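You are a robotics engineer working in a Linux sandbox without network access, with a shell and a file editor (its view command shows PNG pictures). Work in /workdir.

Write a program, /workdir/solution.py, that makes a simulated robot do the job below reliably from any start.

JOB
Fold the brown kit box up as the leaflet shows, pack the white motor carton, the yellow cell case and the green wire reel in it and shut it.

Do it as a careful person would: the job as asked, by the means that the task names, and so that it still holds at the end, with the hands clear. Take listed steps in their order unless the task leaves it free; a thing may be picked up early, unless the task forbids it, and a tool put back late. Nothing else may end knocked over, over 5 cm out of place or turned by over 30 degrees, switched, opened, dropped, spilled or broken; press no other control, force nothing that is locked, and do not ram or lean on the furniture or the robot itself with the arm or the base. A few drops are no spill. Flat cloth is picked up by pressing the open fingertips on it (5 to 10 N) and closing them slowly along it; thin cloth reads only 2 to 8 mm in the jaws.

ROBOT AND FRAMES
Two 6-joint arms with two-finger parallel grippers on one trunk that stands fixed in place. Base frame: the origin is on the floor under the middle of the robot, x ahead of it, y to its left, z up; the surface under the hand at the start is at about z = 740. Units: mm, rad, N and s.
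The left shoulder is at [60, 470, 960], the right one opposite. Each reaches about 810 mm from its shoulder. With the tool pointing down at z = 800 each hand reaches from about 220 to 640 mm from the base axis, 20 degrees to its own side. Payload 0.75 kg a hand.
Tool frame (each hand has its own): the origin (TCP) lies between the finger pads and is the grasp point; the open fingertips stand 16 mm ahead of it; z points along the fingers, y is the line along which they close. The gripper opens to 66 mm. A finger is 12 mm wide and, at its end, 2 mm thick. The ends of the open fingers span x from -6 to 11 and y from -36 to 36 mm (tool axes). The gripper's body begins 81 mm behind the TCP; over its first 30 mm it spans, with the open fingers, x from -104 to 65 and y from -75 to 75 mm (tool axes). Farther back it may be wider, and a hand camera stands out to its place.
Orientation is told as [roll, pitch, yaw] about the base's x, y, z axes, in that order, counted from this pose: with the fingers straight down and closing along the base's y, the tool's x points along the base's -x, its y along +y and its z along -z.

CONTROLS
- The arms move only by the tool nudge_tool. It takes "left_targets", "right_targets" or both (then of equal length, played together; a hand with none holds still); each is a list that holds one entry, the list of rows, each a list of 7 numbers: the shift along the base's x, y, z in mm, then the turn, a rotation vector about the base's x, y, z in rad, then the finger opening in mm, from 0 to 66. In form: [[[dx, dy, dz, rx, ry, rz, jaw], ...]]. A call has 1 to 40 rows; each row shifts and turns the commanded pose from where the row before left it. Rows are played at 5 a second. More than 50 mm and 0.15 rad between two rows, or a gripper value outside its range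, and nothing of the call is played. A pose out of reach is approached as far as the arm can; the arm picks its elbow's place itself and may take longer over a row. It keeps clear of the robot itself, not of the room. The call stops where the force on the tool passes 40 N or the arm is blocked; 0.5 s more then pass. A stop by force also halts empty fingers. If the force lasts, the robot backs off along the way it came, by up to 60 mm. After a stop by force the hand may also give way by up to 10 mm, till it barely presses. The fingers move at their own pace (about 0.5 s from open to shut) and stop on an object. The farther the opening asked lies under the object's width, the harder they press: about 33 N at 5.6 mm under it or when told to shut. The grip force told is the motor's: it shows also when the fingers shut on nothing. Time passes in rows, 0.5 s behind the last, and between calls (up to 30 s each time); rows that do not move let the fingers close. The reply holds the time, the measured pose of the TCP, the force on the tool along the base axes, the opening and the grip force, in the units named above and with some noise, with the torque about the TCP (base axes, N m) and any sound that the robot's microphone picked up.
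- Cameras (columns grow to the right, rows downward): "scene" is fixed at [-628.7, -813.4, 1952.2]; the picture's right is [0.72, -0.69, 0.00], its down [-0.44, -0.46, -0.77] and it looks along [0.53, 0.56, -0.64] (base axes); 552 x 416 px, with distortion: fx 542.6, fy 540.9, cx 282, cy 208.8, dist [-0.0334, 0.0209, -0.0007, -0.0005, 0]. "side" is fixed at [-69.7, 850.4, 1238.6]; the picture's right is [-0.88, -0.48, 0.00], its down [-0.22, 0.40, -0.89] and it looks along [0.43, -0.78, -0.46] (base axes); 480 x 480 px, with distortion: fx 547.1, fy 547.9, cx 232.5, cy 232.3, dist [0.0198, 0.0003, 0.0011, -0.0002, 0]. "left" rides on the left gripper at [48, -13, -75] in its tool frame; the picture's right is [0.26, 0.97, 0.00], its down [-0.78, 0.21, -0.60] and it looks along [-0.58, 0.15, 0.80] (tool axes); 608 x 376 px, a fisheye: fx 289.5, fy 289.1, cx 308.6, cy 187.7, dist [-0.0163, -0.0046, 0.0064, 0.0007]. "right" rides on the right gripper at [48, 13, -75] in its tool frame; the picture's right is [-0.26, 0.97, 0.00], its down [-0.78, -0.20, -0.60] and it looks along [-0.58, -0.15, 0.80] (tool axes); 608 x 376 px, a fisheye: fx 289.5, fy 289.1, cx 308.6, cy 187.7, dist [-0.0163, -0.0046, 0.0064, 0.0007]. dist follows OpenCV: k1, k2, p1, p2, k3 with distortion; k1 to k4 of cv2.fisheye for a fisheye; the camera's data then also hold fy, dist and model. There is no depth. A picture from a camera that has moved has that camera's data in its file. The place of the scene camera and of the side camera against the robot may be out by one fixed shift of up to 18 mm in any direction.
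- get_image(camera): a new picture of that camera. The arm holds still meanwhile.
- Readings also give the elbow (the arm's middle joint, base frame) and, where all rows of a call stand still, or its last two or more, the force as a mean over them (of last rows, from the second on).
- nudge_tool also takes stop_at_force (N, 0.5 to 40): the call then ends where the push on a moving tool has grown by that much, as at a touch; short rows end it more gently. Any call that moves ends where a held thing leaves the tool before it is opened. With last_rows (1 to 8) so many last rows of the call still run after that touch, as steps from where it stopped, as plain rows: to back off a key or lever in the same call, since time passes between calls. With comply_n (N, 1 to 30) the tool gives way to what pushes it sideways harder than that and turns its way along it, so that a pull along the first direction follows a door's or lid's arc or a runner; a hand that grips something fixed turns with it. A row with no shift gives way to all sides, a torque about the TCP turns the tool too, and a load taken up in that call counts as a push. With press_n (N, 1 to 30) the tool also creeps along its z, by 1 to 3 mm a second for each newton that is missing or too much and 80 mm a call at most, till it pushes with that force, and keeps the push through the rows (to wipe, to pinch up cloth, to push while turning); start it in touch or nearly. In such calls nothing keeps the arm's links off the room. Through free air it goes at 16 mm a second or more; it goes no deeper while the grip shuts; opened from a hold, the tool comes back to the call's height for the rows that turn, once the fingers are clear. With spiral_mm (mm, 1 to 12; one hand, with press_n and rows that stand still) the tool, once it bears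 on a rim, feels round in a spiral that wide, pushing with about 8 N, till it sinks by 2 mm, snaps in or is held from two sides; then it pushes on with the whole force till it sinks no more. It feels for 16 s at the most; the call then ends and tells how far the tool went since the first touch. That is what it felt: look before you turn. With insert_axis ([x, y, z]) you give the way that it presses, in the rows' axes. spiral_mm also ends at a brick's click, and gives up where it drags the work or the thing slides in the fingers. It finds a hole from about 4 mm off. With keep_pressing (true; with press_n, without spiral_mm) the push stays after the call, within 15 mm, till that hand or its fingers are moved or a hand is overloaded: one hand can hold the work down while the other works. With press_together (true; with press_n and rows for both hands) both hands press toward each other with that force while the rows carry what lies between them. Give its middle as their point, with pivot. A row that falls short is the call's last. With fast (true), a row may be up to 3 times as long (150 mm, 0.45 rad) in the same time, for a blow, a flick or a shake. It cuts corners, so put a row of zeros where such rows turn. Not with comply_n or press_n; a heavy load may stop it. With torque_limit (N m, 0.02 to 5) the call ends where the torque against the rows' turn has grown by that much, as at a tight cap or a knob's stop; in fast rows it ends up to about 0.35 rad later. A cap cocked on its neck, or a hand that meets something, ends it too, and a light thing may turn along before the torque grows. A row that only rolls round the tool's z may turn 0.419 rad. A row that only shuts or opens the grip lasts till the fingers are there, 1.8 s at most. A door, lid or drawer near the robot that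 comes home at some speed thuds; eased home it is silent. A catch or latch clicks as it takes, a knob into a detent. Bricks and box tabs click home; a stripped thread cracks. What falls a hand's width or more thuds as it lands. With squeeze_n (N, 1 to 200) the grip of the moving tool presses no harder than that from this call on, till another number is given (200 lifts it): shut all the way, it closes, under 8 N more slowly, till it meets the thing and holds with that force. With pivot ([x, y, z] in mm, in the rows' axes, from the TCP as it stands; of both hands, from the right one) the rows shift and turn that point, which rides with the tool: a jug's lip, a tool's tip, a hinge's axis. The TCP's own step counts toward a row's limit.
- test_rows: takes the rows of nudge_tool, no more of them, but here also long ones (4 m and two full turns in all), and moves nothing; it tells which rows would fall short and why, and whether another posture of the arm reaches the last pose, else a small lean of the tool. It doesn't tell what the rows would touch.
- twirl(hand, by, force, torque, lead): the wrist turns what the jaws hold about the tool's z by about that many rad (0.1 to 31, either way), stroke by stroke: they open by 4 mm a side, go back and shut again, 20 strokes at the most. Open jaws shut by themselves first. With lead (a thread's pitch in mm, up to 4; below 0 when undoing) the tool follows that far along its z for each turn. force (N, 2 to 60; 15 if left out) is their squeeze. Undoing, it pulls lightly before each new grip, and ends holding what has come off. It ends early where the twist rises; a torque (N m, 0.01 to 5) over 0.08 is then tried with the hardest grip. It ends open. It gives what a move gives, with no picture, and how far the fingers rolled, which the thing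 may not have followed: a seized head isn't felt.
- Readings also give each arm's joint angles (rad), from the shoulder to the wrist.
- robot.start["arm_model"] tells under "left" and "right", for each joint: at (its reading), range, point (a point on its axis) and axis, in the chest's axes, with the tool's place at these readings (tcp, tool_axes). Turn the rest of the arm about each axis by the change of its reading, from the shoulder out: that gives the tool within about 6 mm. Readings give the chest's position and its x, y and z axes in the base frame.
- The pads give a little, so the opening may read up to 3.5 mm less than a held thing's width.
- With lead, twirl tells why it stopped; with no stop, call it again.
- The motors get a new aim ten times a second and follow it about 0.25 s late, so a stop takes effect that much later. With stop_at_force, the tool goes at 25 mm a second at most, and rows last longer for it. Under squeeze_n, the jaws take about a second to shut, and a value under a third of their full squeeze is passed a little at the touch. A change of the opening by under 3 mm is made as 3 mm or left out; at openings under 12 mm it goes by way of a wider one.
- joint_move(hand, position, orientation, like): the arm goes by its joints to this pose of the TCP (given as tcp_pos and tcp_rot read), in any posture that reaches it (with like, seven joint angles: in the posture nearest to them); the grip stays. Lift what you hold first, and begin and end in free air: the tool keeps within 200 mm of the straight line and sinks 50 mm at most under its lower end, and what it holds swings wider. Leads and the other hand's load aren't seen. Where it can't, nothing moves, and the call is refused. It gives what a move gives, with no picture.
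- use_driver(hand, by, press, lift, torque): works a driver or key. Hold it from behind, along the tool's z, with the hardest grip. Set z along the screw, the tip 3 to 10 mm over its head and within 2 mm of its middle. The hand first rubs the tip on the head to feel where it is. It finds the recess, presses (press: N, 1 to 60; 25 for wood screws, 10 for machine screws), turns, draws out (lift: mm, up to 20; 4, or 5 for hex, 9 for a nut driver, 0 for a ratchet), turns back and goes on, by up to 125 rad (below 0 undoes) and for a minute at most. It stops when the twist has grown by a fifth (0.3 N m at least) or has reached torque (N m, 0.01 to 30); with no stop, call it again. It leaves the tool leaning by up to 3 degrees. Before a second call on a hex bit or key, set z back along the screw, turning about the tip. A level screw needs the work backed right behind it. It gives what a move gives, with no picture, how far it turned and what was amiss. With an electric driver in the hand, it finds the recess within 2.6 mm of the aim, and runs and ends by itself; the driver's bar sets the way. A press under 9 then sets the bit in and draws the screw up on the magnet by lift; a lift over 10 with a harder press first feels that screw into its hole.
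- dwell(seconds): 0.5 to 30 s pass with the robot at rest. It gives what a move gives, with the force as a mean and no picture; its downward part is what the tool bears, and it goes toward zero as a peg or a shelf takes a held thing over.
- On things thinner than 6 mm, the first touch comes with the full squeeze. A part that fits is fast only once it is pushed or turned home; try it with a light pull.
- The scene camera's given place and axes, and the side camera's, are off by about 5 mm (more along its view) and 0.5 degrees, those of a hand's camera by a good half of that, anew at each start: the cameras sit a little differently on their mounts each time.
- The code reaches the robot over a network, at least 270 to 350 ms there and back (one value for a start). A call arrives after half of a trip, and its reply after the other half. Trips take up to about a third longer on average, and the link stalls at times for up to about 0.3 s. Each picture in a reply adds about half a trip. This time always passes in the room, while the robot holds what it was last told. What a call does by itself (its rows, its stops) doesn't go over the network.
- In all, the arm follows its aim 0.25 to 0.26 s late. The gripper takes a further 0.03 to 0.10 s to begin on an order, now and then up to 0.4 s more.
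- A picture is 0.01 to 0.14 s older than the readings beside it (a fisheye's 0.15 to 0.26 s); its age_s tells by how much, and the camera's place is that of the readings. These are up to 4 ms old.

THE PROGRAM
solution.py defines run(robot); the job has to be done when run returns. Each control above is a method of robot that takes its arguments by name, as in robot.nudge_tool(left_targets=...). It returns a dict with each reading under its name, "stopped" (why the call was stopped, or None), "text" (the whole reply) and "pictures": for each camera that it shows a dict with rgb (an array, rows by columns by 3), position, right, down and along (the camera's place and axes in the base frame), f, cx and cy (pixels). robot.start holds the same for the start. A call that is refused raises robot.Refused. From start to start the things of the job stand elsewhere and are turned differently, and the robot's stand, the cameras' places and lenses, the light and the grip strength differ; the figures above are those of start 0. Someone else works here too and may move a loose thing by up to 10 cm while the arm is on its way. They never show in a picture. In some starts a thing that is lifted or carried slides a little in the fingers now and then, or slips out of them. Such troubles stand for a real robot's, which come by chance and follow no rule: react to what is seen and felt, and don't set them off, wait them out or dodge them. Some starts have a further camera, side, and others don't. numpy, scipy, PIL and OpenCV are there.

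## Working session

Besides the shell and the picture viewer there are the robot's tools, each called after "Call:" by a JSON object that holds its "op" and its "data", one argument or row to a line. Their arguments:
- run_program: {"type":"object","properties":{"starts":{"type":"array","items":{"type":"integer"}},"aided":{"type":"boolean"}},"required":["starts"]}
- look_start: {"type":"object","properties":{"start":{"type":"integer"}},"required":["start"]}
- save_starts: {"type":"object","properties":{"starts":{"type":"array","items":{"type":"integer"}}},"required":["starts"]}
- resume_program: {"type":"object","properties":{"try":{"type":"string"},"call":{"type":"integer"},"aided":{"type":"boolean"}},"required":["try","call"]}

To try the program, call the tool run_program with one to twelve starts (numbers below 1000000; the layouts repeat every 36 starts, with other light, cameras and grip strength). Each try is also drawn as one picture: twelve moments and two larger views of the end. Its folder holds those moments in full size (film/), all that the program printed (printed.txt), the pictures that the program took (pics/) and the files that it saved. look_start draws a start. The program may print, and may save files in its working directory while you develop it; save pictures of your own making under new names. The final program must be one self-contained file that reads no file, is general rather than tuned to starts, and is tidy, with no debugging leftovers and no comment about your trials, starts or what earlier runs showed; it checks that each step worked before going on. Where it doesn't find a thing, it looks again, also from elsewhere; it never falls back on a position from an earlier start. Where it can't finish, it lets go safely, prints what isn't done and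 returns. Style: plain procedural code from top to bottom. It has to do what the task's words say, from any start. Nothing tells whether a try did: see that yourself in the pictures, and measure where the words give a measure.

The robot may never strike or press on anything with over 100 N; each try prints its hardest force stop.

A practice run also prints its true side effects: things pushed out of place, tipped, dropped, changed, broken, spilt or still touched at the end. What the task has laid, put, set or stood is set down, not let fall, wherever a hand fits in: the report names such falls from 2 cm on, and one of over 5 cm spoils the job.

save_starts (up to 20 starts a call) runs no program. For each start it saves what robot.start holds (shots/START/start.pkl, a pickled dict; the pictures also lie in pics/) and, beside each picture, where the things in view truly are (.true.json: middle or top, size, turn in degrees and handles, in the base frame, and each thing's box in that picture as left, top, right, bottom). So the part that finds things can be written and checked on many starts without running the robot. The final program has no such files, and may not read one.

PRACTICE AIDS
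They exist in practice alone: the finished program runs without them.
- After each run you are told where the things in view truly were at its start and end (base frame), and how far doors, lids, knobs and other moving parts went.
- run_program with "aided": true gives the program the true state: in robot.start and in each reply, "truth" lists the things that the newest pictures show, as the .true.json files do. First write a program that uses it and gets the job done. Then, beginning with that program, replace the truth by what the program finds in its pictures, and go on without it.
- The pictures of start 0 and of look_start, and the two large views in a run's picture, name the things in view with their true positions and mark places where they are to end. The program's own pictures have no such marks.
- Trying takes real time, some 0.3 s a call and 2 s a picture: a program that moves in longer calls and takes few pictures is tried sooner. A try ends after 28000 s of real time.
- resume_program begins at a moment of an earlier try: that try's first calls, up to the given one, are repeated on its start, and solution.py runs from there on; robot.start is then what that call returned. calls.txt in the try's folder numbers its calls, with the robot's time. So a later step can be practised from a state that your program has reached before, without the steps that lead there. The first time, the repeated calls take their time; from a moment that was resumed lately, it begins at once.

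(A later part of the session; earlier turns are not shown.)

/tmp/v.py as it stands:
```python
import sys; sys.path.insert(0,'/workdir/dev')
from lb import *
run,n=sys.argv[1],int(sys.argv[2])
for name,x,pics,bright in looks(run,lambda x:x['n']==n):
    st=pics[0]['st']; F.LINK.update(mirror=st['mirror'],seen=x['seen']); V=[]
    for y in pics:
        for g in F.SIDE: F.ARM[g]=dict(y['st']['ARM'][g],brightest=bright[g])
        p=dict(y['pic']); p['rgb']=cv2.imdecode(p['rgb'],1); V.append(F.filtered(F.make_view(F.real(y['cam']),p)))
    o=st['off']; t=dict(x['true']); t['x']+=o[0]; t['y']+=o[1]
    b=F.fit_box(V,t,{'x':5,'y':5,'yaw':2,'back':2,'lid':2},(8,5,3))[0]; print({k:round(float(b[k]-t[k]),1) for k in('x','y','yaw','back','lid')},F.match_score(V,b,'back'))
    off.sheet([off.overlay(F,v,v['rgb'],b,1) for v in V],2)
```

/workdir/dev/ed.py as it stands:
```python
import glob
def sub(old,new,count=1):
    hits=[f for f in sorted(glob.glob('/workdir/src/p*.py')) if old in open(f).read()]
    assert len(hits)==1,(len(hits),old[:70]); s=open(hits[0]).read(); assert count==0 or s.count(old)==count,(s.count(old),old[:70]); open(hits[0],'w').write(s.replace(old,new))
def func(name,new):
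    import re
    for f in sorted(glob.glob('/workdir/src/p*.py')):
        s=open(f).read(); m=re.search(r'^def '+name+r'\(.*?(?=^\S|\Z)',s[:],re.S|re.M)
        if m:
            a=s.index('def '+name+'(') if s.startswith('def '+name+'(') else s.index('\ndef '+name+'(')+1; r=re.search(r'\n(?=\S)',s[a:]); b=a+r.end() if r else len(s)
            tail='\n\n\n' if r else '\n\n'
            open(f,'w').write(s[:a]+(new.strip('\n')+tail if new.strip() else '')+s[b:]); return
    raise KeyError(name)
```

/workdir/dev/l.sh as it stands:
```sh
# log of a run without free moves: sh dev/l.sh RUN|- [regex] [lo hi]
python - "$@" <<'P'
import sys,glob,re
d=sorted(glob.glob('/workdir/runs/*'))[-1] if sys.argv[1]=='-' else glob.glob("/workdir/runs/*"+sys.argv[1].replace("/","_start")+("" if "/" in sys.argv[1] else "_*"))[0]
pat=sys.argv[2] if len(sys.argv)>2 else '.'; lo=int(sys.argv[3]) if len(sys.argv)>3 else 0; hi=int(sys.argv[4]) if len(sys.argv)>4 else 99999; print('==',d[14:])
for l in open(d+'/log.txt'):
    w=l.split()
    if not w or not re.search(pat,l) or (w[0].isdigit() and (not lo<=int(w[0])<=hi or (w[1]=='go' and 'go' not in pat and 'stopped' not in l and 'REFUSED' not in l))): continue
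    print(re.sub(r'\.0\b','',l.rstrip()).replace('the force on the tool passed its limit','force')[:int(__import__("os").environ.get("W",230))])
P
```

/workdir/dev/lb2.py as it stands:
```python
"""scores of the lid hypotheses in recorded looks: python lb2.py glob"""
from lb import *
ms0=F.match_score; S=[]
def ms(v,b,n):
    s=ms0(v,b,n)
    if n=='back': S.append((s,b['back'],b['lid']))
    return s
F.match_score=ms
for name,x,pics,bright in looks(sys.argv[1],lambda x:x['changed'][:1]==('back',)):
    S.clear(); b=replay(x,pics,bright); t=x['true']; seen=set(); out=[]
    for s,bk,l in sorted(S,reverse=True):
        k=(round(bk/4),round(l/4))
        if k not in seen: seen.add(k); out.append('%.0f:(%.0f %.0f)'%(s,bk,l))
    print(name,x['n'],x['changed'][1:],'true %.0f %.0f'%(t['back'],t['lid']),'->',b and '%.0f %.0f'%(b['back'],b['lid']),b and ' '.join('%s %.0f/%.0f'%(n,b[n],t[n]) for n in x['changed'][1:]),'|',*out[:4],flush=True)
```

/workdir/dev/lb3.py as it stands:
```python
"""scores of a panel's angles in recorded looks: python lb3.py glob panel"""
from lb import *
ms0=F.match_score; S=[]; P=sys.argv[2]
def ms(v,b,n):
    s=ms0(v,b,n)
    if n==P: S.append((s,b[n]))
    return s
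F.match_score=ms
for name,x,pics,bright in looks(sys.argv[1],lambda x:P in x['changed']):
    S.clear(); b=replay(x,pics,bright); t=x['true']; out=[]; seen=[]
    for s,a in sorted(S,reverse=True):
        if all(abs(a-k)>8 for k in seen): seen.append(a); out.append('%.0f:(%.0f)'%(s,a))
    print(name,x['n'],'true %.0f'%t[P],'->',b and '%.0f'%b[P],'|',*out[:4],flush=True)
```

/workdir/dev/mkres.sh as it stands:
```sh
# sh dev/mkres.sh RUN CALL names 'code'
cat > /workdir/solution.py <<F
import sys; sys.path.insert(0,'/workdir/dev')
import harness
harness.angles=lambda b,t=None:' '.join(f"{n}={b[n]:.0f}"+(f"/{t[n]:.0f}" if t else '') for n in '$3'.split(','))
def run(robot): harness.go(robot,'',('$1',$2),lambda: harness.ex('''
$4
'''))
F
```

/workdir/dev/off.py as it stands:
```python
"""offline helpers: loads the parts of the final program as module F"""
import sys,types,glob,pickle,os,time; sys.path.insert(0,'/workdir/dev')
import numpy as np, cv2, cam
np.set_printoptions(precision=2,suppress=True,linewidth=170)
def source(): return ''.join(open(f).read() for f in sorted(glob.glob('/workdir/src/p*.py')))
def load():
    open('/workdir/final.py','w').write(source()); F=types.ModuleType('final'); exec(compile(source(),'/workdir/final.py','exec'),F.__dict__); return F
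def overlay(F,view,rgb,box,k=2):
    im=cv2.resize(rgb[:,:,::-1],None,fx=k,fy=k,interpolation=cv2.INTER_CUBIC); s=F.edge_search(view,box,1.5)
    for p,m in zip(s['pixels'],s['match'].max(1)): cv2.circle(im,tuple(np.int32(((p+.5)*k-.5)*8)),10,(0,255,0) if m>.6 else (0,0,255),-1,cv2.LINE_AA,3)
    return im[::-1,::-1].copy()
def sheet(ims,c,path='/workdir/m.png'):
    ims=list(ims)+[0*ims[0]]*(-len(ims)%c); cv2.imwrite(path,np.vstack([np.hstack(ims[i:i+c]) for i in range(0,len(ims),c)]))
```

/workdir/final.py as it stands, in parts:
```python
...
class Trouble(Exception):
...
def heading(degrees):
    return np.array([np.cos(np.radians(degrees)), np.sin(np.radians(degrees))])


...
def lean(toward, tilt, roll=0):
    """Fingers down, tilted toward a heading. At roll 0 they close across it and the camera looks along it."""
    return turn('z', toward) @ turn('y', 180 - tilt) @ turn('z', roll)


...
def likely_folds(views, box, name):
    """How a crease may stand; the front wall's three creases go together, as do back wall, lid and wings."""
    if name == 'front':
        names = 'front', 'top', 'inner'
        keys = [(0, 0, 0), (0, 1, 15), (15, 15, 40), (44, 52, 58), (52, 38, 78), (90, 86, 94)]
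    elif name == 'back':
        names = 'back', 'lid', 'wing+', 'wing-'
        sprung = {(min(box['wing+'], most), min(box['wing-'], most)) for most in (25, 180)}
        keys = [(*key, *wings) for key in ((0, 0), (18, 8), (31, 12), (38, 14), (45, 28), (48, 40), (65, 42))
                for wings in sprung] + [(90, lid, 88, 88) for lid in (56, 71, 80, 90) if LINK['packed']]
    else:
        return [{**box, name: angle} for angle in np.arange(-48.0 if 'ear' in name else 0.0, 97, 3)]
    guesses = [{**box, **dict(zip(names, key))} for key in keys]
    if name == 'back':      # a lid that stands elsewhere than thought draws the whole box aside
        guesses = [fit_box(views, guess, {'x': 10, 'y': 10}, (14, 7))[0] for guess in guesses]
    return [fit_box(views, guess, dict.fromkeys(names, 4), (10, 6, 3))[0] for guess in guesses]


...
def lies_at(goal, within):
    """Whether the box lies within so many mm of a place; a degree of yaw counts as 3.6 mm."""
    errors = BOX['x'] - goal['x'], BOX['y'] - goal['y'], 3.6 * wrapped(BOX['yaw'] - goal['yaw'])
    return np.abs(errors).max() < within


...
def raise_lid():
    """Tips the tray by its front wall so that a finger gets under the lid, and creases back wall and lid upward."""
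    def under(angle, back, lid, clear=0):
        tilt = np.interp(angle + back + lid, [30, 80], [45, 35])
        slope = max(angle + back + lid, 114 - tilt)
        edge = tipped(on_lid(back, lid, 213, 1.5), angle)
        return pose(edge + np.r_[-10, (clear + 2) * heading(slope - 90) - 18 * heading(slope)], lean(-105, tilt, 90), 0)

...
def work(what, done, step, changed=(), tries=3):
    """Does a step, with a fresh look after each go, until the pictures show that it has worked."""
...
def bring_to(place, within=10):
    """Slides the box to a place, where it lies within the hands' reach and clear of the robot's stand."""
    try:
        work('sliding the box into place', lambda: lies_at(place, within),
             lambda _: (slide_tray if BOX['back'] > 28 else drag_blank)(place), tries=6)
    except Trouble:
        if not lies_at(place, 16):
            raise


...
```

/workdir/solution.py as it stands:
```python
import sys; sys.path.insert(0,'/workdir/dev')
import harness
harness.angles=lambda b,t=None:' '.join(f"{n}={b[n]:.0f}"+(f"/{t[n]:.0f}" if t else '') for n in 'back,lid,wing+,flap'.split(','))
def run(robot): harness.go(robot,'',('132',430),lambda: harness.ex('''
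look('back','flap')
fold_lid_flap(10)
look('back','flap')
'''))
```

```bash
cd /workdir; W=230 sh dev/l.sh - "." 430 600 | head -30; n=$(grep LOOK runs/135_start33/log.txt | head -1 | cut -d' ' -f1); cd dev; sed -n 1,30p lb.py;  python lb3.py "135_*" flap; python /tmp/v.py 135_start33 $n
```

```text
== 135_start33
test says every row is in reach
442 LOOK ('back', 'flap') [423.8 -15.1 116.4] err [-1.2 3.1 -0.1] back=39/39 lid=14/13 wing+=72/73 flap=3/1
446 pinch_wing:1179 r [-51.2 186.7 132.1] d[0.8 -0.4 2.2] r[-0.3 -0.4 0.1] F[-1 0 -0] g2.1
450 fold_lid_flap:1214 l [-27.8 199.9 160] d[-1.8 0.1 2.6] r[-0.1 0.3 -0] F[5 -1 1] g10.9 | r [-51.2 186.2 132.1] d[0.8 -0.9 2.1] r[-0.4 -0.3 0.3] F[-2 1 -2] g2.1 stopped in row 37 (left hand): the held thing left the tool; the co
452 fold_lid_flap:1214 l [-27.4 201.8 158.7] d[-1.4 2 1.3] r[0.3 0.4 -0.1] F[-7 3 0] g10.5 | r [-51.2 187.6 130.3] d[0.8 0.5 0.3] r[-0.2 -0.3 0.2] F[2 -2 2] g2.1
455 fold_lid_flap:1217 l [-44 225.3 224.7] d[-0 -0.1 -0.7] r[-0.1 0.4 -0.1] F[13 -6 -2] g65.9
457 fold_lid_flap:1219 r [-147.5 186.4 130.9] d[0.5 -0.8 1] r[-0 -0.3 -0.1] F[1 4 3] g55.6
459 fold_lid_flap:1221 l [-44 227.7 296.1] d[-0 2.3 0.7] r[0 0.3 -0.2] F[13 -6 -4] g65.9
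461 fold_lid_flap:1221 r [-149.8 185.5 200.5] d[-1.8 -1.7 0.6] r[-0.2 -0.3 -0.3] F[1 0 -4] g55.6
473 LOOK ('back', 'flap') [430.3 -18.1 115.1] err [-1.1 3.6 0.2] back=38/40 lid=19/17 wing+=72/73 flap=92/98
wall 37 t 892.5
"""re-run look() offline on recorded looks: python lb.py glob changed"""
import off,pickle,sys,glob,time
import numpy as np, cv2
F=off.load()
def looks(pattern,want):
    for d in sorted(glob.glob('/workdir/runs/'+pattern)):
        rec=pickle.load(open(d+'/rec.pkl','rb')); marks=[x for x in rec if x['kind']=='mark']
        if not marks: continue
        bright=marks[0]['bright']
        for i,x in enumerate(rec):
            if x['kind']=='look' and want(x):
                pics=[]
                for y in rec[i-1::-1]:
                    if y['kind']=='pic': pics.insert(0,y)
                    if len(pics)==(4 if x['changed'] else 2): break
                yield d[14:],x,pics,bright
def replay(x,pics,bright):
    st=pics[0]['st']; F.LINK.update(mirror=st['mirror'],seen=x['seen'],packed=x['true']['wing-']>60 and x['changed']==('back',)); F.BOX.clear(); F.BOX.update(x['before']); V=[]
    for y in pics:
        for g in F.SIDE: F.ARM[g]=dict(y['st']['ARM'][g],brightest=bright[g])
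        p=dict(y['pic']); p['rgb']=cv2.imdecode(p['rgb'],1); V.append(F.make_view(F.real(y['cam']),p))
    it=iter(V*9); F.travel=lambda *a:None; F.take_picture=lambda h:next(it); F.post=lambda *a:None
    try: F.look(*x['changed'])
    except F.Trouble as e: return None
    return dict(F.BOX)
if __name__=='__main__':
    for name,x,pics,bright in looks(sys.argv[1],lambda x:x['changed']==('back',) and not 750<x['n']<2000*(sys.argv[1]=='113_start6')):
        b=replay(x,pics,bright); t=x['true']; a=x['after']
        f=lambda b:'none' if not b else '%5.1f %5.1f %3.0f %3.0f'%(b['x']-t['x'],b['y']-t['y'],b['back'],b['lid'])
        print(name,x['n'],'true %3.0f %3.0f'%(t['back'],t['lid']),'| was',f(a),'| now',f(b),flush=True)
135_start33 442 true 1 -> 3 | 69:(3) 51:(12) 31:(21) 10:(30)
135_start33 473 true 98 -> 92 | 65:(96) 54:(87) 47:(78) 28:(69)
{'x': 0.8, 'y': -1.3, 'yaw': -0.2, 'back': 1.2, 'lid': -1.0} 298.10886584051246
```

View /workdir/m.png

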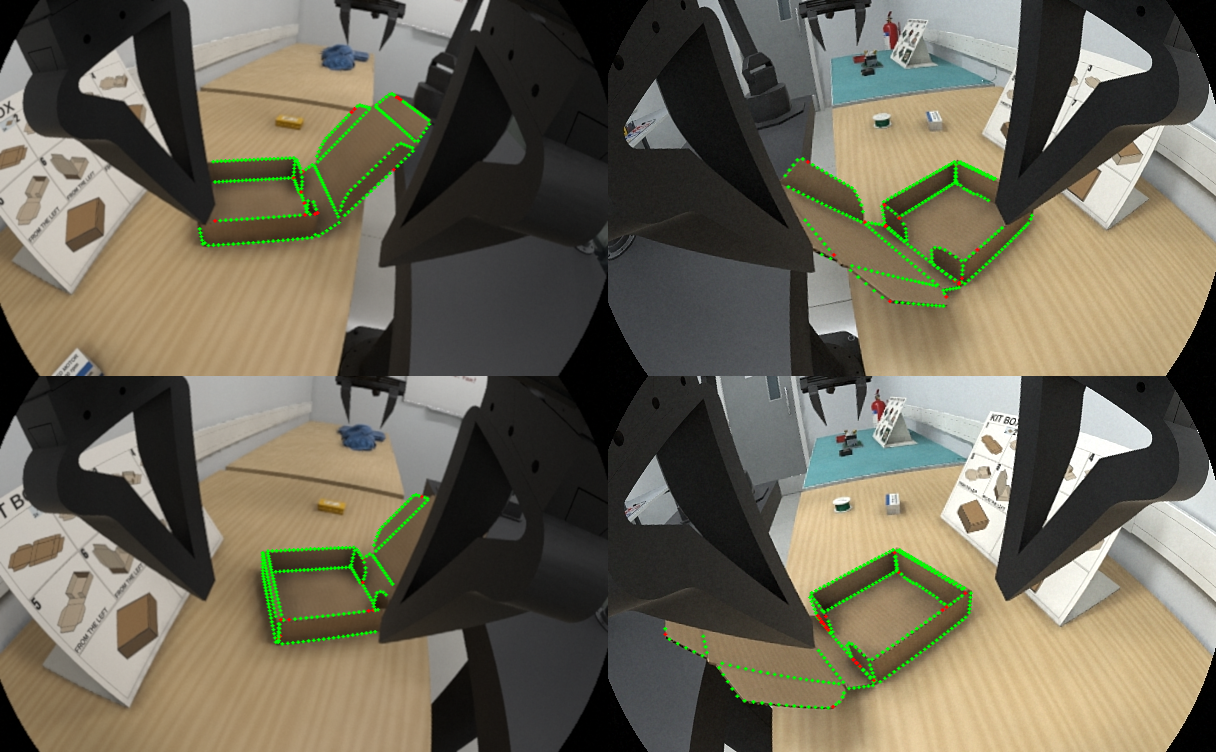

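```bash
cd /workdir; sh dev/mkres.sh 132 351 back,lid,flap "H['cam']='scene'
H['split']=2
raise_lid()
H['split']=0
look('back')"
```

```text
(no output)
```

Call:
{"op": "resume_program", "data": {
  "try": "132_start17",
  "call": 351,
  "aided": true
}}

```text
start 17: the program ran to its end; ended at 746 s after 88 calls; force stops 0; side effects: none; picture: runs/136_start17/film.png
truly, at the start (base frame, mm): brown kit box middle [399.0, 87.0, 741.0], turned 161.0 degrees; white motor carton middle [550.0, 373.0, 755.0], turned -135.0 degrees; brown kit box inside top [398.0, 85.0, 743.0], turned 161.0 degrees; yellow cell case middle [480.0, -291.0, 751.0], turned -75.0 degrees; green wire reel middle [351.0, 408.0, 754.0], turned 50.0 degrees; brown kit box back wall middle [361.0, -23.0, 741.0], turned to -0.0 degrees (shut 90.0, open 0.0); brown kit box lid middle [326.0, -128.0, 741.0], turned to 0.0 degrees (shut 90.0, open 0.0); brown kit box left back ear middle [467.0, -58.0, 741.0], turned to 0.0 degrees (shut 90.0, open 0.0); brown kit box right back ear middle [256.0, 13.0, 741.0], turned to 0.0 degrees (shut 90.0, open 0.0); brown kit box left lid wing middle [420.0, -164.0, 741.0], turned to 0.0 degrees (shut 90.0, open 0.0); brown kit box right lid wing middle [229.0, -99.0, 741.0], turned to 0.0 degrees (shut 90.0, open 0.0); brown kit box inner wall middle [454.0, 250.0, 741.0], turned to 0.0 degrees (shut 90.0, open 0.0); brown kit box wall top middle [445.0, 224.0, 741.0], turned to -0.0 degrees (shut 90.0, open 0.0); brown kit box front wall middle [436.0, 197.0, 741.0], turned to -0.0 degrees (shut 90.0, open 0.0); brown kit box right front ear middle [331.0, 234.0, 741.0], turned to -0.0 degrees (shut 90.0, open 0.0);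 brown kit box lid flap middle [291.0, -229.0, 741.0], turned to 0.0 degrees (shut 90.0, open 0.0)
truly, at the end (base frame, mm): brown kit box middle [422.0, 58.0, 741.0], turned -179.0 degrees; white motor carton middle [550.0, 373.0, 755.0], turned -135.0 degrees; brown kit box inside top [422.0, 57.0, 743.0], turned -179.0 degrees; yellow cell case middle [484.0, -388.0, 751.0], turned 180.0 degrees; green wire reel middle [351.0, 408.0, 754.0], turned 50.0 degrees; brown kit box lid flap middle [426.0, -261.0, 821.0], turned to 1.3 degrees (shut 90.0, open 0.0); brown kit box lid middle [425.0, -162.0, 780.0], turned to 15.4 degrees (shut 90.0, open 0.0); brown kit box wall top middle [421.0, 147.0, 791.0], turned to 86.3 degrees (shut 90.0, open 0.0); brown kit box right lid wing middle [324.0, -166.0, 781.0], turned to 0.2 degrees (shut 90.0, open 0.0); brown kit box left lid wing middle [526.0, -164.0, 781.0], turned to 0.2 degrees (shut 90.0, open 0.0); brown kit box front wall middle [421.0, 150.0, 766.0], turned to 89.4 degrees (shut 90.0, open 0.0); brown kit box inner wall middle [421.0, 143.0, 767.0], turned to 92.9 degrees (shut 90.0, open 0.0); brown kit box right front ear middle [364.0, 146.0, 766.0], turned to 89.6 degrees (shut 90.0, open 0.0); brown kit box left front ear middle [478.0, 147.0, 765.0], turned to 89.6 degrees (shut 90.0, open 0.0); brown kit box back wall middle [424.0, -58.0, 744.0], turned to 6.8 degrees (shut 90.0, open 0.0); brown kit box right side middle [336.0, 57.0, 766.0], turned to 90.8 degrees (shut 90.0, open 0.0)
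truly, parts that move: brown kit box back wall turns from 90 (shut) to 0 (open) degrees: -0 at the start, -2.2 to 6.8 on the way, 6.8 at the end; brown kit box lid turns from 90 (shut) to 0 (open) degrees: 0 at the start, -1.5 to 52.5 on the way, 15.4 at the end; brown kit box left back ear turns from 90 (shut) to 0 (open) degrees: 0 at the start, -74 to 154.5 on the way, 88 at the end; brown kit box right back ear turns from 90 (shut) to 0 (open) degrees: 0 at the start, -74.4 to 155 on the way, 88 at the end; brown kit box left lid wing turns from 90 (shut) to 0 (open) degrees: 0 at the start, 0 to 0.3 on the way, 0.2 at the end; brown kit box right lid wing turns from 90 (shut) to 0 (open) degrees: 0 at the start, 0 to 0.3 on the way, 0.2 at the end; brown kit box inner wall turns from 90 (shut) to 0 (open) degrees: 0 at the start, 0 to 139.5 on the way, 92.9 at the end; brown kit box wall top turns from 90 (shut) to 0 (open) degrees: -0 at the start, -0.1 to 91.7 on the way, 86.3 at the end
```

```bash
cd /workdir; W=200 sh dev/l.sh - "." 351 600 | tail -n +18 | sed -E 's/^[0-9]+ raise_lid:[0-9]+ l [^|]*\|//' | paste - - | cut -c1-170 | head -34
```

```text
      row 6 [421.6 66.6 180.5] back=-2 lid=0 flap=0	372 raise_lid:1148 l [50 -95.7 22.2] d[-0 0.9 -0.1] r[-0.2 0.3 -0.6] F[-6 5 -0] g9.1
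      row 8 [420.9 70.3 180.1] back=-2 lid=0 flap=0	 r [-9.7 344.7 106.9] d[0.3 378.5 -93.1] r[-9.8 2.8 0.4] F[2 1 -5] g0
      row 2 [421.3 70.8 179.9] back=-2 lid=-2 flap=0	 r [-11.4 330.6 112.4] d[-1.4 364.4 -87.7] r[-9.9 3 -0.1] F[-0 3 -4] g0
      row 4 [422.1 70.4 180.6] back=-2 lid=-2 flap=0	 r [-10.9 318 150.9] d[-0.9 351.8 -49.1] r[-10 2.6 -0] F[1 1 -4] g0
      row 6 [422.1 71.1 180.6] back=-2 lid=2 flap=0	 r [-11.3 300.4 189.2] d[-1.3 334.2 -10.9] r[-9.7 3 0.1] F[1 2 -4] g0
      row 8 [422.2 70.8 180.7] back=-2 lid=6 flap=0	 r [-10.5 281 212.1] d[-0.5 314.8 12.1] r[-7.8 2.2 -0.1] F[0 2 -5] g0
      row 10 [422.1 70.7 180.6] back=-2 lid=10 flap=1	 r [-11.1 256.9 232.8] d[-1.1 290.7 32.7] r[-6.1 1.7 -0.1] F[4 4 -2] g0
      row 12 [422.3 69.9 180.8] back=-2 lid=18 flap=2	 r [-11.5 236.2 240.7] d[-1.5 270 40.6] r[-4.7 1.5 -0] F[7 5 -1] g0
      row 14 [422.4 67.6 180.9] back=-2 lid=26 flap=2	 r [-9.8 212.5 244.5] d[0.2 246.3 44.4] r[-3.4 0.9 -0] F[7 5 -2] g0
      row 16 [422.3 66 180.8] back=-2 lid=34 flap=2	 r [-10.7 180.5 248.9] d[-0.7 214.3 48.9] r[-1.8 0.4 -0.1] F[7 5 -4] g0
      row 18 [423.2 64.3 181.4] back=-2 lid=40 flap=2	 r [-10.5 144.9 247.5] d[-0.5 178.7 47.4] r[-0.2 0.1 0.2] F[7 7 -3] g0
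      row 20 [423.2 62.4 181.4] back=-2 lid=46 flap=2	 r [-10.6 97.8 247.4] d[-0.6 131.6 47.4] r[-0 0.1 0.2] F[7 7 -1] g0
      row 22 [422.8 62.3 181.2] back=-2 lid=53 flap=2	 r [-8.9 48 239.5] d[1.1 81.7 39.5] r[0.1 0.1 0.3] F[4 6 0] g0
      row 24 [421.6 60.4 180.9] back=7 lid=15 flap=2	 r [-9.9 26.5 233.1] d[0.1 60.3 33.1] r[-0.2 0.3 0.1] F[9 11 -3] g0
      row 26 [421.8 59.9 180.8] back=7 lid=15 flap=2	 r [-10 4 224.7] d[-0 37.8 24.6] r[-0.1 0.4 0] F[9 11 -3] g0
      row 28 [422 59.5 180.7] back=7 lid=15 flap=2	 r [-11.3 -14.8 213.6] d[-1.3 19 13.5] r[0 0.4 -0] F[9 12 -3] g0
      row 30 [422.2 59.2 180.7] back=7 lid=15 flap=2	 r [-10 -33 200.2] d[-0 0.8 0.1] r[-0.1 0.3 0.3] F[5 6 0] g0
      row 32 [422.2 59 180.7] back=7 lid=15 flap=2	411 raise_lid:1155 r [-11.3 14.9 228.7] d[-1.3 -260.5 38.9] r[3.4 -0.4 0.4] F[-10 -11 2] g0
      row 2 [422.2 58.7 180.7] back=7 lid=15 flap=2	413 raise_lid:1155 r [-11.8 69 242.2] d[-1.8 -206.3 52.4] r[3.4 -0.5 0.2] F[-8 -9 2] g0
      row 4 [422.2 58.4 180.7] back=7 lid=15 flap=2	415 raise_lid:1155 r [-10.7 130.7 241.8] d[-0.7 -144.7 52] r[3.5 -0.6 0.2] F[-8 -7 2] g0
      row 6 [422.2 58.4 180.7] back=7 lid=15 flap=2	417 raise_lid:1155 r [-11.8 192.9 223.2] d[-1.8 -82.4 33.4] r[1.9 0.1 0] F[-8 -5 -1] g0
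      row 8 [422.2 58.4 180.7] back=7 lid=15 flap=1	419 raise_lid:1155 r [-11 234.8 208.3] d[-1 -40.5 18.5] r[0.8 -0.1 0.2] F[-7 -4 -1] g0
      row 10 [422.2 58.2 180.7] back=7 lid=15 flap=1	421 raise_lid:1155 r [-10.5 274.9 190.4] d[-0.5 -0.5 0.7] r[-0.1 0.4 0.1] F[-9 -3 -2] g0
      row 12 [422.2 58.1 180.7] back=7 lid=15 flap=1	424 raise_lid:1156 r [-10.1 275.5 248.9] d[-0.1 0.1 -0.8] r[-0.2 0.4 0.4] F[1 -0 -5] g0
426 leave_wall:1136 l [50.3 -87.4 21.1] d[0.3 0.6 -63.9] r[-0.2 -0.2 0.1] F[0 -1 2] g27.7	      row 2 [422.2 58.2 180.7] back=7 lid=15 flap=1
428 leave_wall:1136 l [50.8 -86.9 39.8] d[0.8 1.1 -45.2] r[0.1 -0.1 0.1] F[1 -1 -5] g27.7	      row 4 [422.2 58.2 180.7] back=7 lid=15 flap=1
430 leave_wall:1136 l [51.6 -87.5 85] d[1.6 0.5 0] r[0.1 -0.2 0] F[1 -0 -4] g27.7	      row 6 [422.2 58.2 180.7] back=7 lid=15 flap=1
439 LOOK ('back',) [422.2 58.3 180.7] err [-6.2 0.7 0] back=7/7 lid=16/15 flap=0/1	wall 295 t 744.4
```

```bash
cd /workdir/dev; cat > /tmp/e.py <<'E'
from ed import *
sub('''    def under(angle, back, lid, clear=0):
''','''    def under(angle, back, lid, clear=0):
        """The finger reaches well under the edge, which draws back as the lid's crease gives."""
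''')
sub("- 18 * heading(slope)], lean(-105","- 40 * heading(slope)], lean(-105")
E
PYTHONPATH=. python /tmp/e.py; python -c "import off; off.load()"; (python dry3.py 30 fold_lid | uniq -c | grep raise > /tmp/a1 & L=1 python dry.py | uniq -c | tail -20 > /tmp/a2; wait); cat /tmp/a1 /tmp/a2
```

```text
      1 fold_wing 1190 ['box 8 right rail flap']
      1 fold_lid_flap 1215 ['box 0 left body flap']
      1 fold_lid_flap 1218 ['box 0 left eye flap']
      1 fold_wing 1190 ['box 9 right eye flap']
```

Call:
{"op": "resume_program", "data": {
  "try": "132_start17",
  "call": 351,
  "aided": true
}}

```text
start 17: the program ran to its end; ended at 744 s after 88 calls; force stops 0; side effects: none; picture: runs/137_start17/film.png
truly, at the start (base frame, mm): brown kit box middle [399.0, 87.0, 741.0], turned 161.0 degrees; white motor carton middle [550.0, 373.0, 755.0], turned -135.0 degrees; brown kit box inside top [398.0, 85.0, 743.0], turned 161.0 degrees; yellow cell case middle [480.0, -291.0, 751.0], turned -75.0 degrees; green wire reel middle [351.0, 408.0, 754.0], turned 50.0 degrees; brown kit box back wall middle [361.0, -23.0, 741.0], turned to -0.0 degrees (shut 90.0, open 0.0); brown kit box lid middle [326.0, -128.0, 741.0], turned to 0.0 degrees (shut 90.0, open 0.0); brown kit box left back ear middle [467.0, -58.0, 741.0], turned to 0.0 degrees (shut 90.0, open 0.0); brown kit box right back ear middle [256.0, 13.0, 741.0], turned to 0.0 degrees (shut 90.0, open 0.0); brown kit box left lid wing middle [420.0, -164.0, 741.0], turned to 0.0 degrees (shut 90.0, open 0.0); brown kit box right lid wing middle [229.0, -99.0, 741.0], turned to 0.0 degrees (shut 90.0, open 0.0); brown kit box inner wall middle [454.0, 250.0, 741.0], turned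 to 0.0 degrees (shut 90.0, open 0.0); brown kit box wall top middle [445.0, 224.0, 741.0], turned to -0.0 degrees (shut 90.0, open 0.0); brown kit box front wall middle [436.0, 197.0, 741.0], turned to -0.0 degrees (shut 90.0, open 0.0); brown kit box right front ear middle [331.0, 234.0, 741.0], turned to -0.0 degrees (shut 90.0, open 0.0); brown kit box lid flap middle [291.0, -229.0, 741.0], turned to 0.0 degrees (shut 90.0, open 0.0)
truly, at the end (base frame, mm): brown kit box middle [423.0, 59.0, 741.0], turned -179.0 degrees; white motor carton middle [550.0, 373.0, 755.0], turned -135.0 degrees; brown kit box inside top [423.0, 57.0, 743.0], turned -179.0 degrees; yellow cell case middle [484.0, -388.0, 751.0], turned 180.0 degrees; green wire reel middle [351.0, 408.0, 754.0], turned 50.0 degrees; brown kit box lid flap middle [426.0, -164.0, 943.0], turned to 1.3 degrees (shut 90.0, open 0.0); brown kit box lid middle [425.0, -111.0, 850.0], turned to 17.5 degrees (shut 90.0, open 0.0); brown kit box right lid wing middle [324.0, -114.0, 853.0], turned to 0.2 degrees (shut 90.0, open 0.0); brown kit box left lid wing middle [526.0, -111.0, 853.0], turned to 0.2 degrees (shut 90.0, open 0.0); brown kit box wall top middle [421.0, 148.0, 791.0], turned to 87.6 degrees (shut 90.0, open 0.0); brown kit box front wall middle [421.0, 151.0, 766.0], turned to 89.4 degrees (shut 90.0, open 0.0); brown kit box inner wall middle [421.0, 144.0, 767.0], turned to 91.6 degrees (shut 90.0, open 0.0); brown kit box back wall middle [424.0, -51.0, 758.0], turned to 42.8 degrees (shut 90.0, open 0.0); brown kit box right side middle [336.0, 58.0, 766.0], turned to 90.9 degrees (shut 90.0, open 0.0); brown kit box right back ear middle [365.0, -31.0, 766.0], turned to 88.4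 degrees (shut 90.0, open 0.0); brown kit box left side middle [508.0, 60.0, 766.0], turned to 91.5 degrees (shut 90.0, open 0.0)
truly, parts that move: brown kit box back wall turns from 90 (shut) to 0 (open) degrees: -0 at the start, -2.2 to 90.5 on the way, 42.8 at the end; brown kit box lid turns from 90 (shut) to 0 (open) degrees: 0 at the start, -1.1 to 39 on the way, 17.5 at the end; brown kit box left back ear turns from 90 (shut) to 0 (open) degrees: 0 at the start, 0 to 88.2 on the way, 88.2 at the end; brown kit box right back ear turns from 90 (shut) to 0 (open) degrees: 0 at the start, 0 to 90 on the way, 88.4 at the end; brown kit box left lid wing turns from 90 (shut) to 0 (open) degrees: 0 at the start, 0 to 0.3 on the way, 0.2 at the end; brown kit box right lid wing turns from 90 (shut) to 0 (open) degrees: 0 at the start, 0 to 0.2 on the way, 0.2 at the end; brown kit box inner wall turns from 90 (shut) to 0 (open) degrees: 0 at the start, 0 to 91.6 on the way, 91.6 at the end; brown kit box wall top turns from 90 (shut) to 0 (open) degrees: -0 at the start, -0 to 90.9 on the way, 87.6 at the end
```

```bash
cd /workdir; W=200 sh dev/l.sh - "." 351 600 | tail -n +19 | sed -E 's/^[0-9]+ raise_lid:[0-9]+ l [^|]*\|//' | paste - - | cut -c1-170 | sed -n '2,40p'
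```

```text
 r [-9.4 337.2 85.8] d[0.6 356.5 -97.6] r[-10 2.4 0.3] F[3 1 -4] g0	      row 2 [421.2 73.4 180.6] back=-2 lid=-1 flap=0
 r [-9.5 321.4 91] d[0.5 340.8 -92.4] r[-10 2.5 0.1] F[1 1 -4] g0	      row 4 [421.2 73.6 180.7] back=-2 lid=-1 flap=0
 r [-10.2 309.4 128.7] d[-0.2 328.8 -54.7] r[-10 2.7 -0.3] F[3 1 -5] g0	      row 6 [421.2 73.6 180.7] back=-2 lid=1 flap=0
 r [-10.2 291.9 166.2] d[-0.2 311.3 -17.2] r[-9.8 2.6 -0.1] F[1 1 -5] g0	      row 8 [421.4 73.8 180.6] back=-2 lid=5 flap=0
 r [-10.4 272.6 190.9] d[-0.4 291.9 7.5] r[-8 2.2 0] F[-1 1 -5] g0	      row 10 [422.2 74 180.8] back=-2 lid=10 flap=1
 r [-11.1 250.4 213.3] d[-1.1 269.7 29.8] r[-6.5 1.7 -0.4] F[0 2 -6] g0	      row 12 [422.3 73 180.9] back=-2 lid=14 flap=2
 r [-11.1 230.3 219.7] d[-1.1 249.6 36.3] r[-4.6 1.4 0.1] F[7 5 -1] g0	      row 14 [422.5 69.7 181] back=-2 lid=16 flap=3
 r [-10.7 206.3 222.6] d[-0.7 225.7 39.1] r[-3.7 0.9 0.1] F[7 5 -2] g0	      row 16 [423 72.6 181.4] back=37 lid=16 flap=3
 r [-10.6 174.9 227.6] d[-0.6 194.2 44.2] r[-2 0.5 -0] F[8 5 -2] g0	      row 18 [423.3 69.9 181.5] back=48 lid=16 flap=3
 r [-9.7 140.2 226] d[0.3 159.6 42.6] r[-0.3 -0.1 0] F[8 6 -2] g0	      row 20 [423 65.9 181.5] back=61 lid=16 flap=1
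 r [-8.5 97.6 226.1] d[1.5 116.9 42.6] r[-0.3 0.1 0.1] F[8 8 -1] g0	      row 22 [422.7 64 181.3] back=74 lid=16 flap=1
 r [-9.1 54.2 218.3] d[0.9 73.6 34.8] r[-0.2 0.3 0.1] F[8 9 -2] g0	      row 24 [422.4 62.1 181] back=88 lid=15 flap=1
 r [-11 34.6 213.8] d[-1 53.9 30.4] r[-0.2 0.3 -0] F[8 11 -2] g0	      row 26 [422.5 61.6 181.1] back=90 lid=18 flap=1
 r [-11.4 14.8 205.6] d[-1.4 34.1 22.1] r[-0.1 0.4 -0.1] F[8 12 -2] g0	      row 28 [422.6 61.4 181.1] back=90 lid=25 flap=1
 r [-11.2 -2.4 195.7] d[-1.2 17 12.2] r[-0 0.4 -0] F[9 11 -2] g0	      row 30 [422.9 61.3 181.3] back=90 lid=32 flap=1
 r [-10.7 -16.6 183.7] d[-0.7 2.8 0.2] r[-0.1 0.3 -0.1] F[8 11 -1] g0	      row 32 [423 60.9 181.3] back=90 lid=39 flap=1
411 raise_lid:1156 r [-11.2 24.1 209.4] d[-1.2 -245.6 40.9] r[3.2 -0.3 0.1] F[-8 -10 1] g0	      row 2 [422.6 59.7 181] back=85 lid=30 flap=1
413 raise_lid:1156 r [-12.1 72.7 220.7] d[-2.1 -196.9 52.2] r[3.4 -0.6 -0.1] F[-8 -9 0] g0	      row 4 [422.5 59.7 181] back=74 lid=27 flap=1
415 raise_lid:1156 r [-11.6 128.5 219.2] d[-1.6 -141.1 50.7] r[3.4 -0.5 0.3] F[-8 -7 -1] g0	      row 6 [422.6 59.5 181] back=63 lid=23 flap=1
417 raise_lid:1156 r [-10.3 187.2 201.8] d[-0.3 -82.5 33.3] r[1.8 -0 0.3] F[-8 -5 0] g0	      row 8 [422.6 59.4 180.9] back=51 lid=20 flap=1
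419 raise_lid:1156 r [-10.8 228.7 187.4] d[-0.8 -41 18.9] r[0.6 0.1 0.2] F[-8 -5 -2] g0	      row 10 [422.6 59.3 180.9] back=43 lid=18 flap=1
421 raise_lid:1156 r [-10 269.2 169.4] d[0 -0.5 0.9] r[-0.2 0 -0] F[-8 -4 -2] g0	      row 12 [422.5 59.3 180.9] back=43 lid=18 flap=1
424 raise_lid:1157 r [-10 268.9 227.4] d[-0 -0.7 -1.1] r[-0.3 0 0.3] F[1 -1 -4] g0	426 leave_wall:1136 l [50.8 -88.1 20.4] d[0.8 -0.1 -64.6] r[-0.1 -0.4 0] F[4 -6 1] g27.
      row 2 [422.6 59.2 180.9] back=43 lid=18 flap=1	428 leave_wall:1136 l [50.1 -86.9 40.2] d[0.1 1.1 -44.8] r[0.4 0 -0.3] F[-0 1 -4] g27.6
      row 4 [422.6 59.2 180.9] back=43 lid=18 flap=1	430 leave_wall:1136 l [51.6 -86.9 85.1] d[1.6 1.1 0.1] r[0.4 -0 -0.5] F[0 -1 -5] g27.6
      row 6 [422.6 59.2 180.9] back=43 lid=18 flap=1	439 LOOK ('back',) [422.6 59.2 180.9] err [-6.4 1 -0] back=42/43 lid=26/18 flap=0/1
wall 57 t 742.6	
```

```bash
cd /workdir/dev; cat > /tmp/e.py <<'E'
from ed import *
sub("(31, 12), (38, 14)","(33, 12), (41, 16)")
sub('''    try:
        work('sliding the box into place', lambda: lies_at(place, within),
             lambda _: (slide_tray if BOX['back'] > 28 else drag_blank)(place), tries=6)
''','''    slide, changed = (slide_tray, ['back']) if BOX['back'] > 28 else (drag_blank, [])
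    try:
        work('sliding the box into place', lambda: lies_at(place, within), lambda _: slide(place), changed, 6)
''')
E
PYTHONPATH=. python /tmp/e.py; python -c "import off; off.load()"; cd ..; sh dev/mkres.sh 132 368 front,top,inner "H['cam']='scene'
pin('right', *FLAPS['inner'][5:], 20)
start_flap('inner')
T('started')
H['split']=2
rise = [(-120, 12, 31, 0, 0, 0), (-109, 2.5, 31, 0, 0, 0), (-105, 2.5, 31, 0, 1, 0), (-98, 6, 33, 0, 3, 0),
                (-90, 22, 35, 0, 3, 0), (-79, 40, 35, 0, 2, 0), (-60, 55, 35, 0, 2, 0), (-38, 63, 35, 0, 1, 0),
                (-30, 67, 35, 30, 1, 0), (-22, 70, 35, 62, 1, 0), (0, 70, 35, 62, 1, 0)]
travel({'left': astride(*rise[0])})
follow({'left': [astride(*key) for key in between(rise, 3)]}, squeeze_n=200)
H['split']=0"; cd dev; python lb2.py "13[267]_*" | cut -c1-150
```

```text
132_start1 409 () true 40 17 -> 41 16  | 205:(41 16) 85:(41 30) 75:(44 2) 73:(44 45)
132_start1 446 ('wing+',) true 40 14 -> 43 10 wing+ 68/73 | 232:(44 10) 193:(39 14) 54:(47 34) 51:(39 -50)
132_start1 471 ('flap',) true 41 16 -> 42 15 flap 91/94 | 344:(42 15) 114:(40 4) 109:(45 25) 53:(46 39)
132_start1 496 ('wing-',) true 41 17 -> 41 18 wing- 72/73 | 165:(40 18) 119:(39 19) 61:(38 35) 47:(41 5)
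132_start1 596 () true 90 69 -> 89 71  | 144:(90 70) 116:(90 90) 3:(59 7) -1:(39 19)
132_start1 610 () true 90 90 -> 91 90  | 106:(89 92) 61:(91 92) 47:(91 61) 40:(90 76)
132_start1 630 () true 90 92 -> 92 90  | 100:(90 92) 65:(92 90) 43:(91 55) 35:(90 75)
132_start12 411 () true 40 17 -> 40 18  | 221:(40 18) 77:(41 35) 71:(45 0) 46:(42 47)
132_start12 448 ('wing+',) true 40 14 -> 42 11 wing+ 74/74 | 226:(43 11) 193:(39 15) 45:(44 40) 45:(37 -46)
132_start12 473 ('flap',) true 41 17 -> 41 17 flap 94/97 | 317:(41 17) 93:(39 6) 83:(45 25) 53:(46 41)
132_start12 498 ('wing-',) true 41 17 -> 41 17 wing- 72/73 | 183:(41 17) 111:(39 19) 58:(37 36) 36:(39 6)
132_start12 598 () true 90 68 -> 89 71  | 145:(90 69) 104:(90 91) 76:(90 68) 34:(41 19)
132_start12 612 () true 90 91 -> 90 92  | 110:(89 93) 94:(91 91) 60:(89 73) 44:(91 54)
132_start12 632 () true 89 92 -> 91 91  | 93:(89 93) 76:(91 90) 58:(90 74) 57:(91 53)
132_start17 376 () true -1 16 -> -1 16  | 231:(-1 16) 56:(-3 32) -20:(4 48) -59:(55 48)
132_start17 401 () true -1 16 -> -0 15  | 233:(-0 15) 60:(-3 32) -14:(4 48) -58:(56 28)
132_start17 438 () true -1 16 -> -0 15  | 227:(-0 15) 56:(-3 32) -27:(5 47) -58:(55 48)
132_start17 463 () true -1 16 -> -0 15  | 225:(-0 15) 53:(-3 32) -22:(4 48) -57:(54 31)
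132_start24 402 () true 40 17 -> 41 16  | 192:(41 16) 80:(47 -2) 72:(42 47) 71:(40 37)
132_start24 439 ('wing+',) true 40 14 -> 43 11 wing+ 72/73 | 232:(43 11) 198:(39 15) 54:(46 38) 47:(39 -21)
132_start24 464 ('flap',) true 41 17 -> 41 17 flap 92/95 | 301:(40 17) 248:(40 18) 106:(38 6) 87:(45 26)
132_start24 489 ('wing-',) true 41 17 -> 40 19 wing- 73/73 | 171:(40 19) 55:(35 39) 44:(38 35) 41:(42 3)
132_start24 589 () true 90 69 -> 89 71  | 147:(90 70) 121:(90 90) 69:(89 57) 42:(36 37)
132_start24 603 () true 90 90 -> 89 92  | 112:(89 92) 92:(90 90) 64:(90 73) 54:(90 57)
132_start24 623 () true 90 92 -> 91 91  | 99:(89 92) 74:(91 91) 55:(90 55) 53:(89 73)
132_start33 393 () true 40 17 -> 40 18  | 205:(39 18) 85:(40 37) 58:(41 48) 52:(43 3)
132_start33 430 ('wing+',) true 39 13 -> 41 10 wing+ 71/73 | 235:(42 10) 226:(38 14) 191:(41 11) 50:(45 38)
132_start33 455 ('flap',) true 40 15 -> 42 14 flap 95/12 | 310:(42 14) 232:(42 14) 119:(38 4) 78:(39 -27)
132_start33 492 ('wing-',) true 41 17 -> 41 18 wing- 72/73 | 173:(40 18) 98:(39 20) 51:(39 4) 41:(44 27)
132_start33 594 () true 90 68 -> 90 70  | 141:(90 70) 74:(89 92) 62:(91 68) 9:(70 35)
132_start33 608 () true 90 88 -> 91 90  | 113:(89 92) 107:(91 89) 51:(91 76) 31:(91 50)
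132_start33 628 () true 90 88 -> 91 90  | 115:(89 91) 106:(91 89) 54:(91 76) 43:(91 46)
132_start35 435 () true 41 17 -> 40 17  | 150:(40 17) 45:(40 37) 36:(44 3) 36:(43 46)
132_start35 472 ('wing+',) true 40 16 -> 41 16 wing+ 68/73 | 230:(42 16) 96:(40 10) 76:(40 8) 62:(46 37)
132_start35 497 ('flap',) true 40 16 -> 41 15 flap 12/14 | 300:(42 15) 130:(40 3) 89:(45 25) 88:(40 -26)
132_start35 534 ('flap',) true 41 16 -> 41 17 flap 96/100 | 325:(41 17) 95:(40 4) 84:(45 25) 55:(47 40)
132_start35 559 ('wing-',) true 42 17 -> 41 19 wing- 72/73 | 178:(40 19) 45:(45 27) 33:(42 3) 29:(45 39)
132_start35 681 () true 90 67 -> 89 70  | 154:(90 69) 94:(89 91) 73:(89 69) 21:(46 9)
132_start35 695 () true 90 91 -> 91 92  | 103:(89 95) 91:(91 94) 52:(90 73) 43:(91 58)
132_start35 715 () true 89 93 -> 91 91  | 87:(91 94) 56:(90 75) 53:(90 57) 51:(89 84)
132_start9 513 () true 40 17 -> 39 19  | 198:(39 19) 85:(38 39) 73:(42 49) 61:(44 3)
132_start9 550 ('wing+',) true 39 13 -> 42 10 wing+ 72/73 | 241:(43 10) 196:(38 14) 196:(42 11) 43:(43 30)
132_start9 577 ('flap',) true 39 17 -> 41 15 flap 94/96 | 314:(42 15) 90:(37 6) 53:(43 30) 53:(42 31)
132_start9 614 ('wing-',) true 42 17 -> 40 19 wing- 73/72 | 174:(40 19) 51:(40 34) 48:(40 6) 30:(41 5)
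132_start9 714 () true 90 67 -> 90 70  | 150:(90 70) 67:(90 92) 64:(89 94) 37:(46 23)
132_start9 728 () true 90 91 -> 91 94  | 67:(91 92) 55:(91 55) 49:(90 85) 46:(90 72)
132_start9 748 () true 90 92 -> 91 95  | 79:(90 96) 66:(91 92) 51:(90 75) 50:(91 54)
136_start17 439 () true 7 15 -> 7 16  | 237:(7 16) 161:(6 12) -51:(54 -14) -56:(55 29)
137_start17 439 () true 43 18 -> 43 14  | 141:(43 14) 127:(44 26) 80:(44 46) 70:(38 10)
```

Call:
{"op": "resume_program", "data": {
  "try": "132_start28",
  "call": 368,
  "aided": true
}}

```text
start 28: the program ran to its end; ended at 751 s after 49 calls; force stops 1, the hardest at 40 N; side effects: kit box is still touched; kit box inner is still touched; picture: runs/138_start28/film.png
truly, at the start (base frame, mm): brown kit box middle [487.0, 108.0, 741.0], turned -174.0 degrees; white motor carton middle [480.0, 397.0, 755.0], turned 179.0 degrees; brown kit box inside top [487.0, 106.0, 743.0], turned -174.0 degrees; yellow cell case middle [549.0, -291.0, 751.0], turned 93.0 degrees; green wire reel middle [377.0, 510.0, 754.0], turned -12.0 degrees; brown kit box right back ear middle [387.0, -18.0, 741.0], turned to 0.0 degrees (shut 90.0, open 0.0); brown kit box right lid wing middle [408.0, -131.0, 741.0], turned to 0.0 degrees (shut 90.0, open 0.0); brown kit box right side middle [376.0, 97.0, 741.0], turned to 0.0 degrees (shut 90.0, open 0.0); brown kit box back wall middle [498.0, -8.0, 741.0], turned to -0.0 degrees (shut 90.0, open 0.0); brown kit box lid middle [509.0, -118.0, 741.0], turned to 0.0 degrees (shut 90.0, open 0.0); brown kit box inner wall middle [470.0, 279.0, 741.0], turned to 0.0 degrees (shut 90.0, open 0.0); brown kit box wall top middle [473.0, 252.0, 741.0], turned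 to -0.0 degrees (shut 90.0, open 0.0); brown kit box front wall middle [475.0, 224.0, 741.0], turned to -0.0 degrees (shut 90.0, open 0.0); brown kit box right front ear middle [365.0, 214.0, 741.0], turned to -0.0 degrees (shut 90.0, open 0.0); brown kit box left back ear middle [608.0, 4.0, 741.0], turned to 0.0 degrees (shut 90.0, open 0.0); brown kit box lid flap middle [519.0, -224.0, 741.0], turned to 0.0 degrees (shut 90.0, open 0.0)
truly, at the end (base frame, mm): brown kit box middle [430.0, 45.0, 741.0], turned -179.0 degrees; white motor carton middle [480.0, 397.0, 755.0], turned 179.0 degrees; brown kit box inside top [430.0, 44.0, 743.0], turned -179.0 degrees; yellow cell case middle [549.0, -379.0, 751.0], turned 0.0 degrees; green wire reel middle [377.0, 510.0, 754.0], turned -12.0 degrees; brown kit box inner wall middle [428.0, 152.0, 802.0], turned to 77.2 degrees (shut 90.0, open 0.0); brown kit box wall top middle [428.0, 169.0, 783.0], turned to 11.2 degrees (shut 90.0, open 0.0); brown kit box left front ear middle [485.0, 135.0, 765.0], turned to 89.0 degrees (shut 90.0, open 0.0); brown kit box front wall middle [428.0, 152.0, 761.0], turned to 51.8 degrees (shut 90.0, open 0.0); brown kit box right back ear middle [372.0, -45.0, 766.0], turned to 88.0 degrees (shut 90.0, open 0.0); brown kit box left back ear middle [489.0, -43.0, 765.0], turned to 88.7 degrees (shut 90.0, open 0.0); brown kit box back wall middle [431.0, -71.0, 741.0], turned to 0.1 degrees (shut 90.0, open 0.0); brown kit box right side middle [343.0, 44.0, 766.0], turned to 89.2 degrees (shut 90.0, open 0.0); brown kit box left side middle [516.0, 47.0, 766.0], turned to 91.5 degrees (shut 90.0, open 0.0); brown kit box right front ear middle [371.0, 134.0, 766.0], turned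 to 88.2 degrees (shut 90.0, open 0.0); brown kit box lid middle [433.0, -182.0, 742.0], turned to -0.1 degrees (shut 90.0, open 0.0)
truly, parts that move: brown kit box right back ear turns from 90 (shut) to 0 (open) degrees: 0 at the start, -75.7 to 154.4 on the way, 88 at the end; brown kit box right lid wing turns from 90 (shut) to 0 (open) degrees: 0 at the start, 0 to 0.2 on the way, 0.1 at the end; brown kit box right side turns from 90 (shut) to 0 (open) degrees: 0 at the start, 0 to 160.1 on the way, 89.2 at the end; brown kit box back wall turns from 90 (shut) to 0 (open) degrees: -0 at the start, -1.3 to 2.4 on the way, 0.1 at the end; brown kit box lid turns from 90 (shut) to 0 (open) degrees: 0 at the start, -0.2 to 1 on the way, -0.1 at the end; brown kit box inner wall turns from 90 (shut) to 0 (open) degrees: 0 at the start, 0 to 77.2 on the way, 77.2 at the end; brown kit box wall top turns from 90 (shut) to 0 (open) degrees: -0 at the start, -0.1 to 14.6 on the way, 11.2 at the end; brown kit box front wall turns from 90 (shut) to 0 (open) degrees: -0 at the start, -10.8 to 51.8 on the way, 51.8 at the end
```

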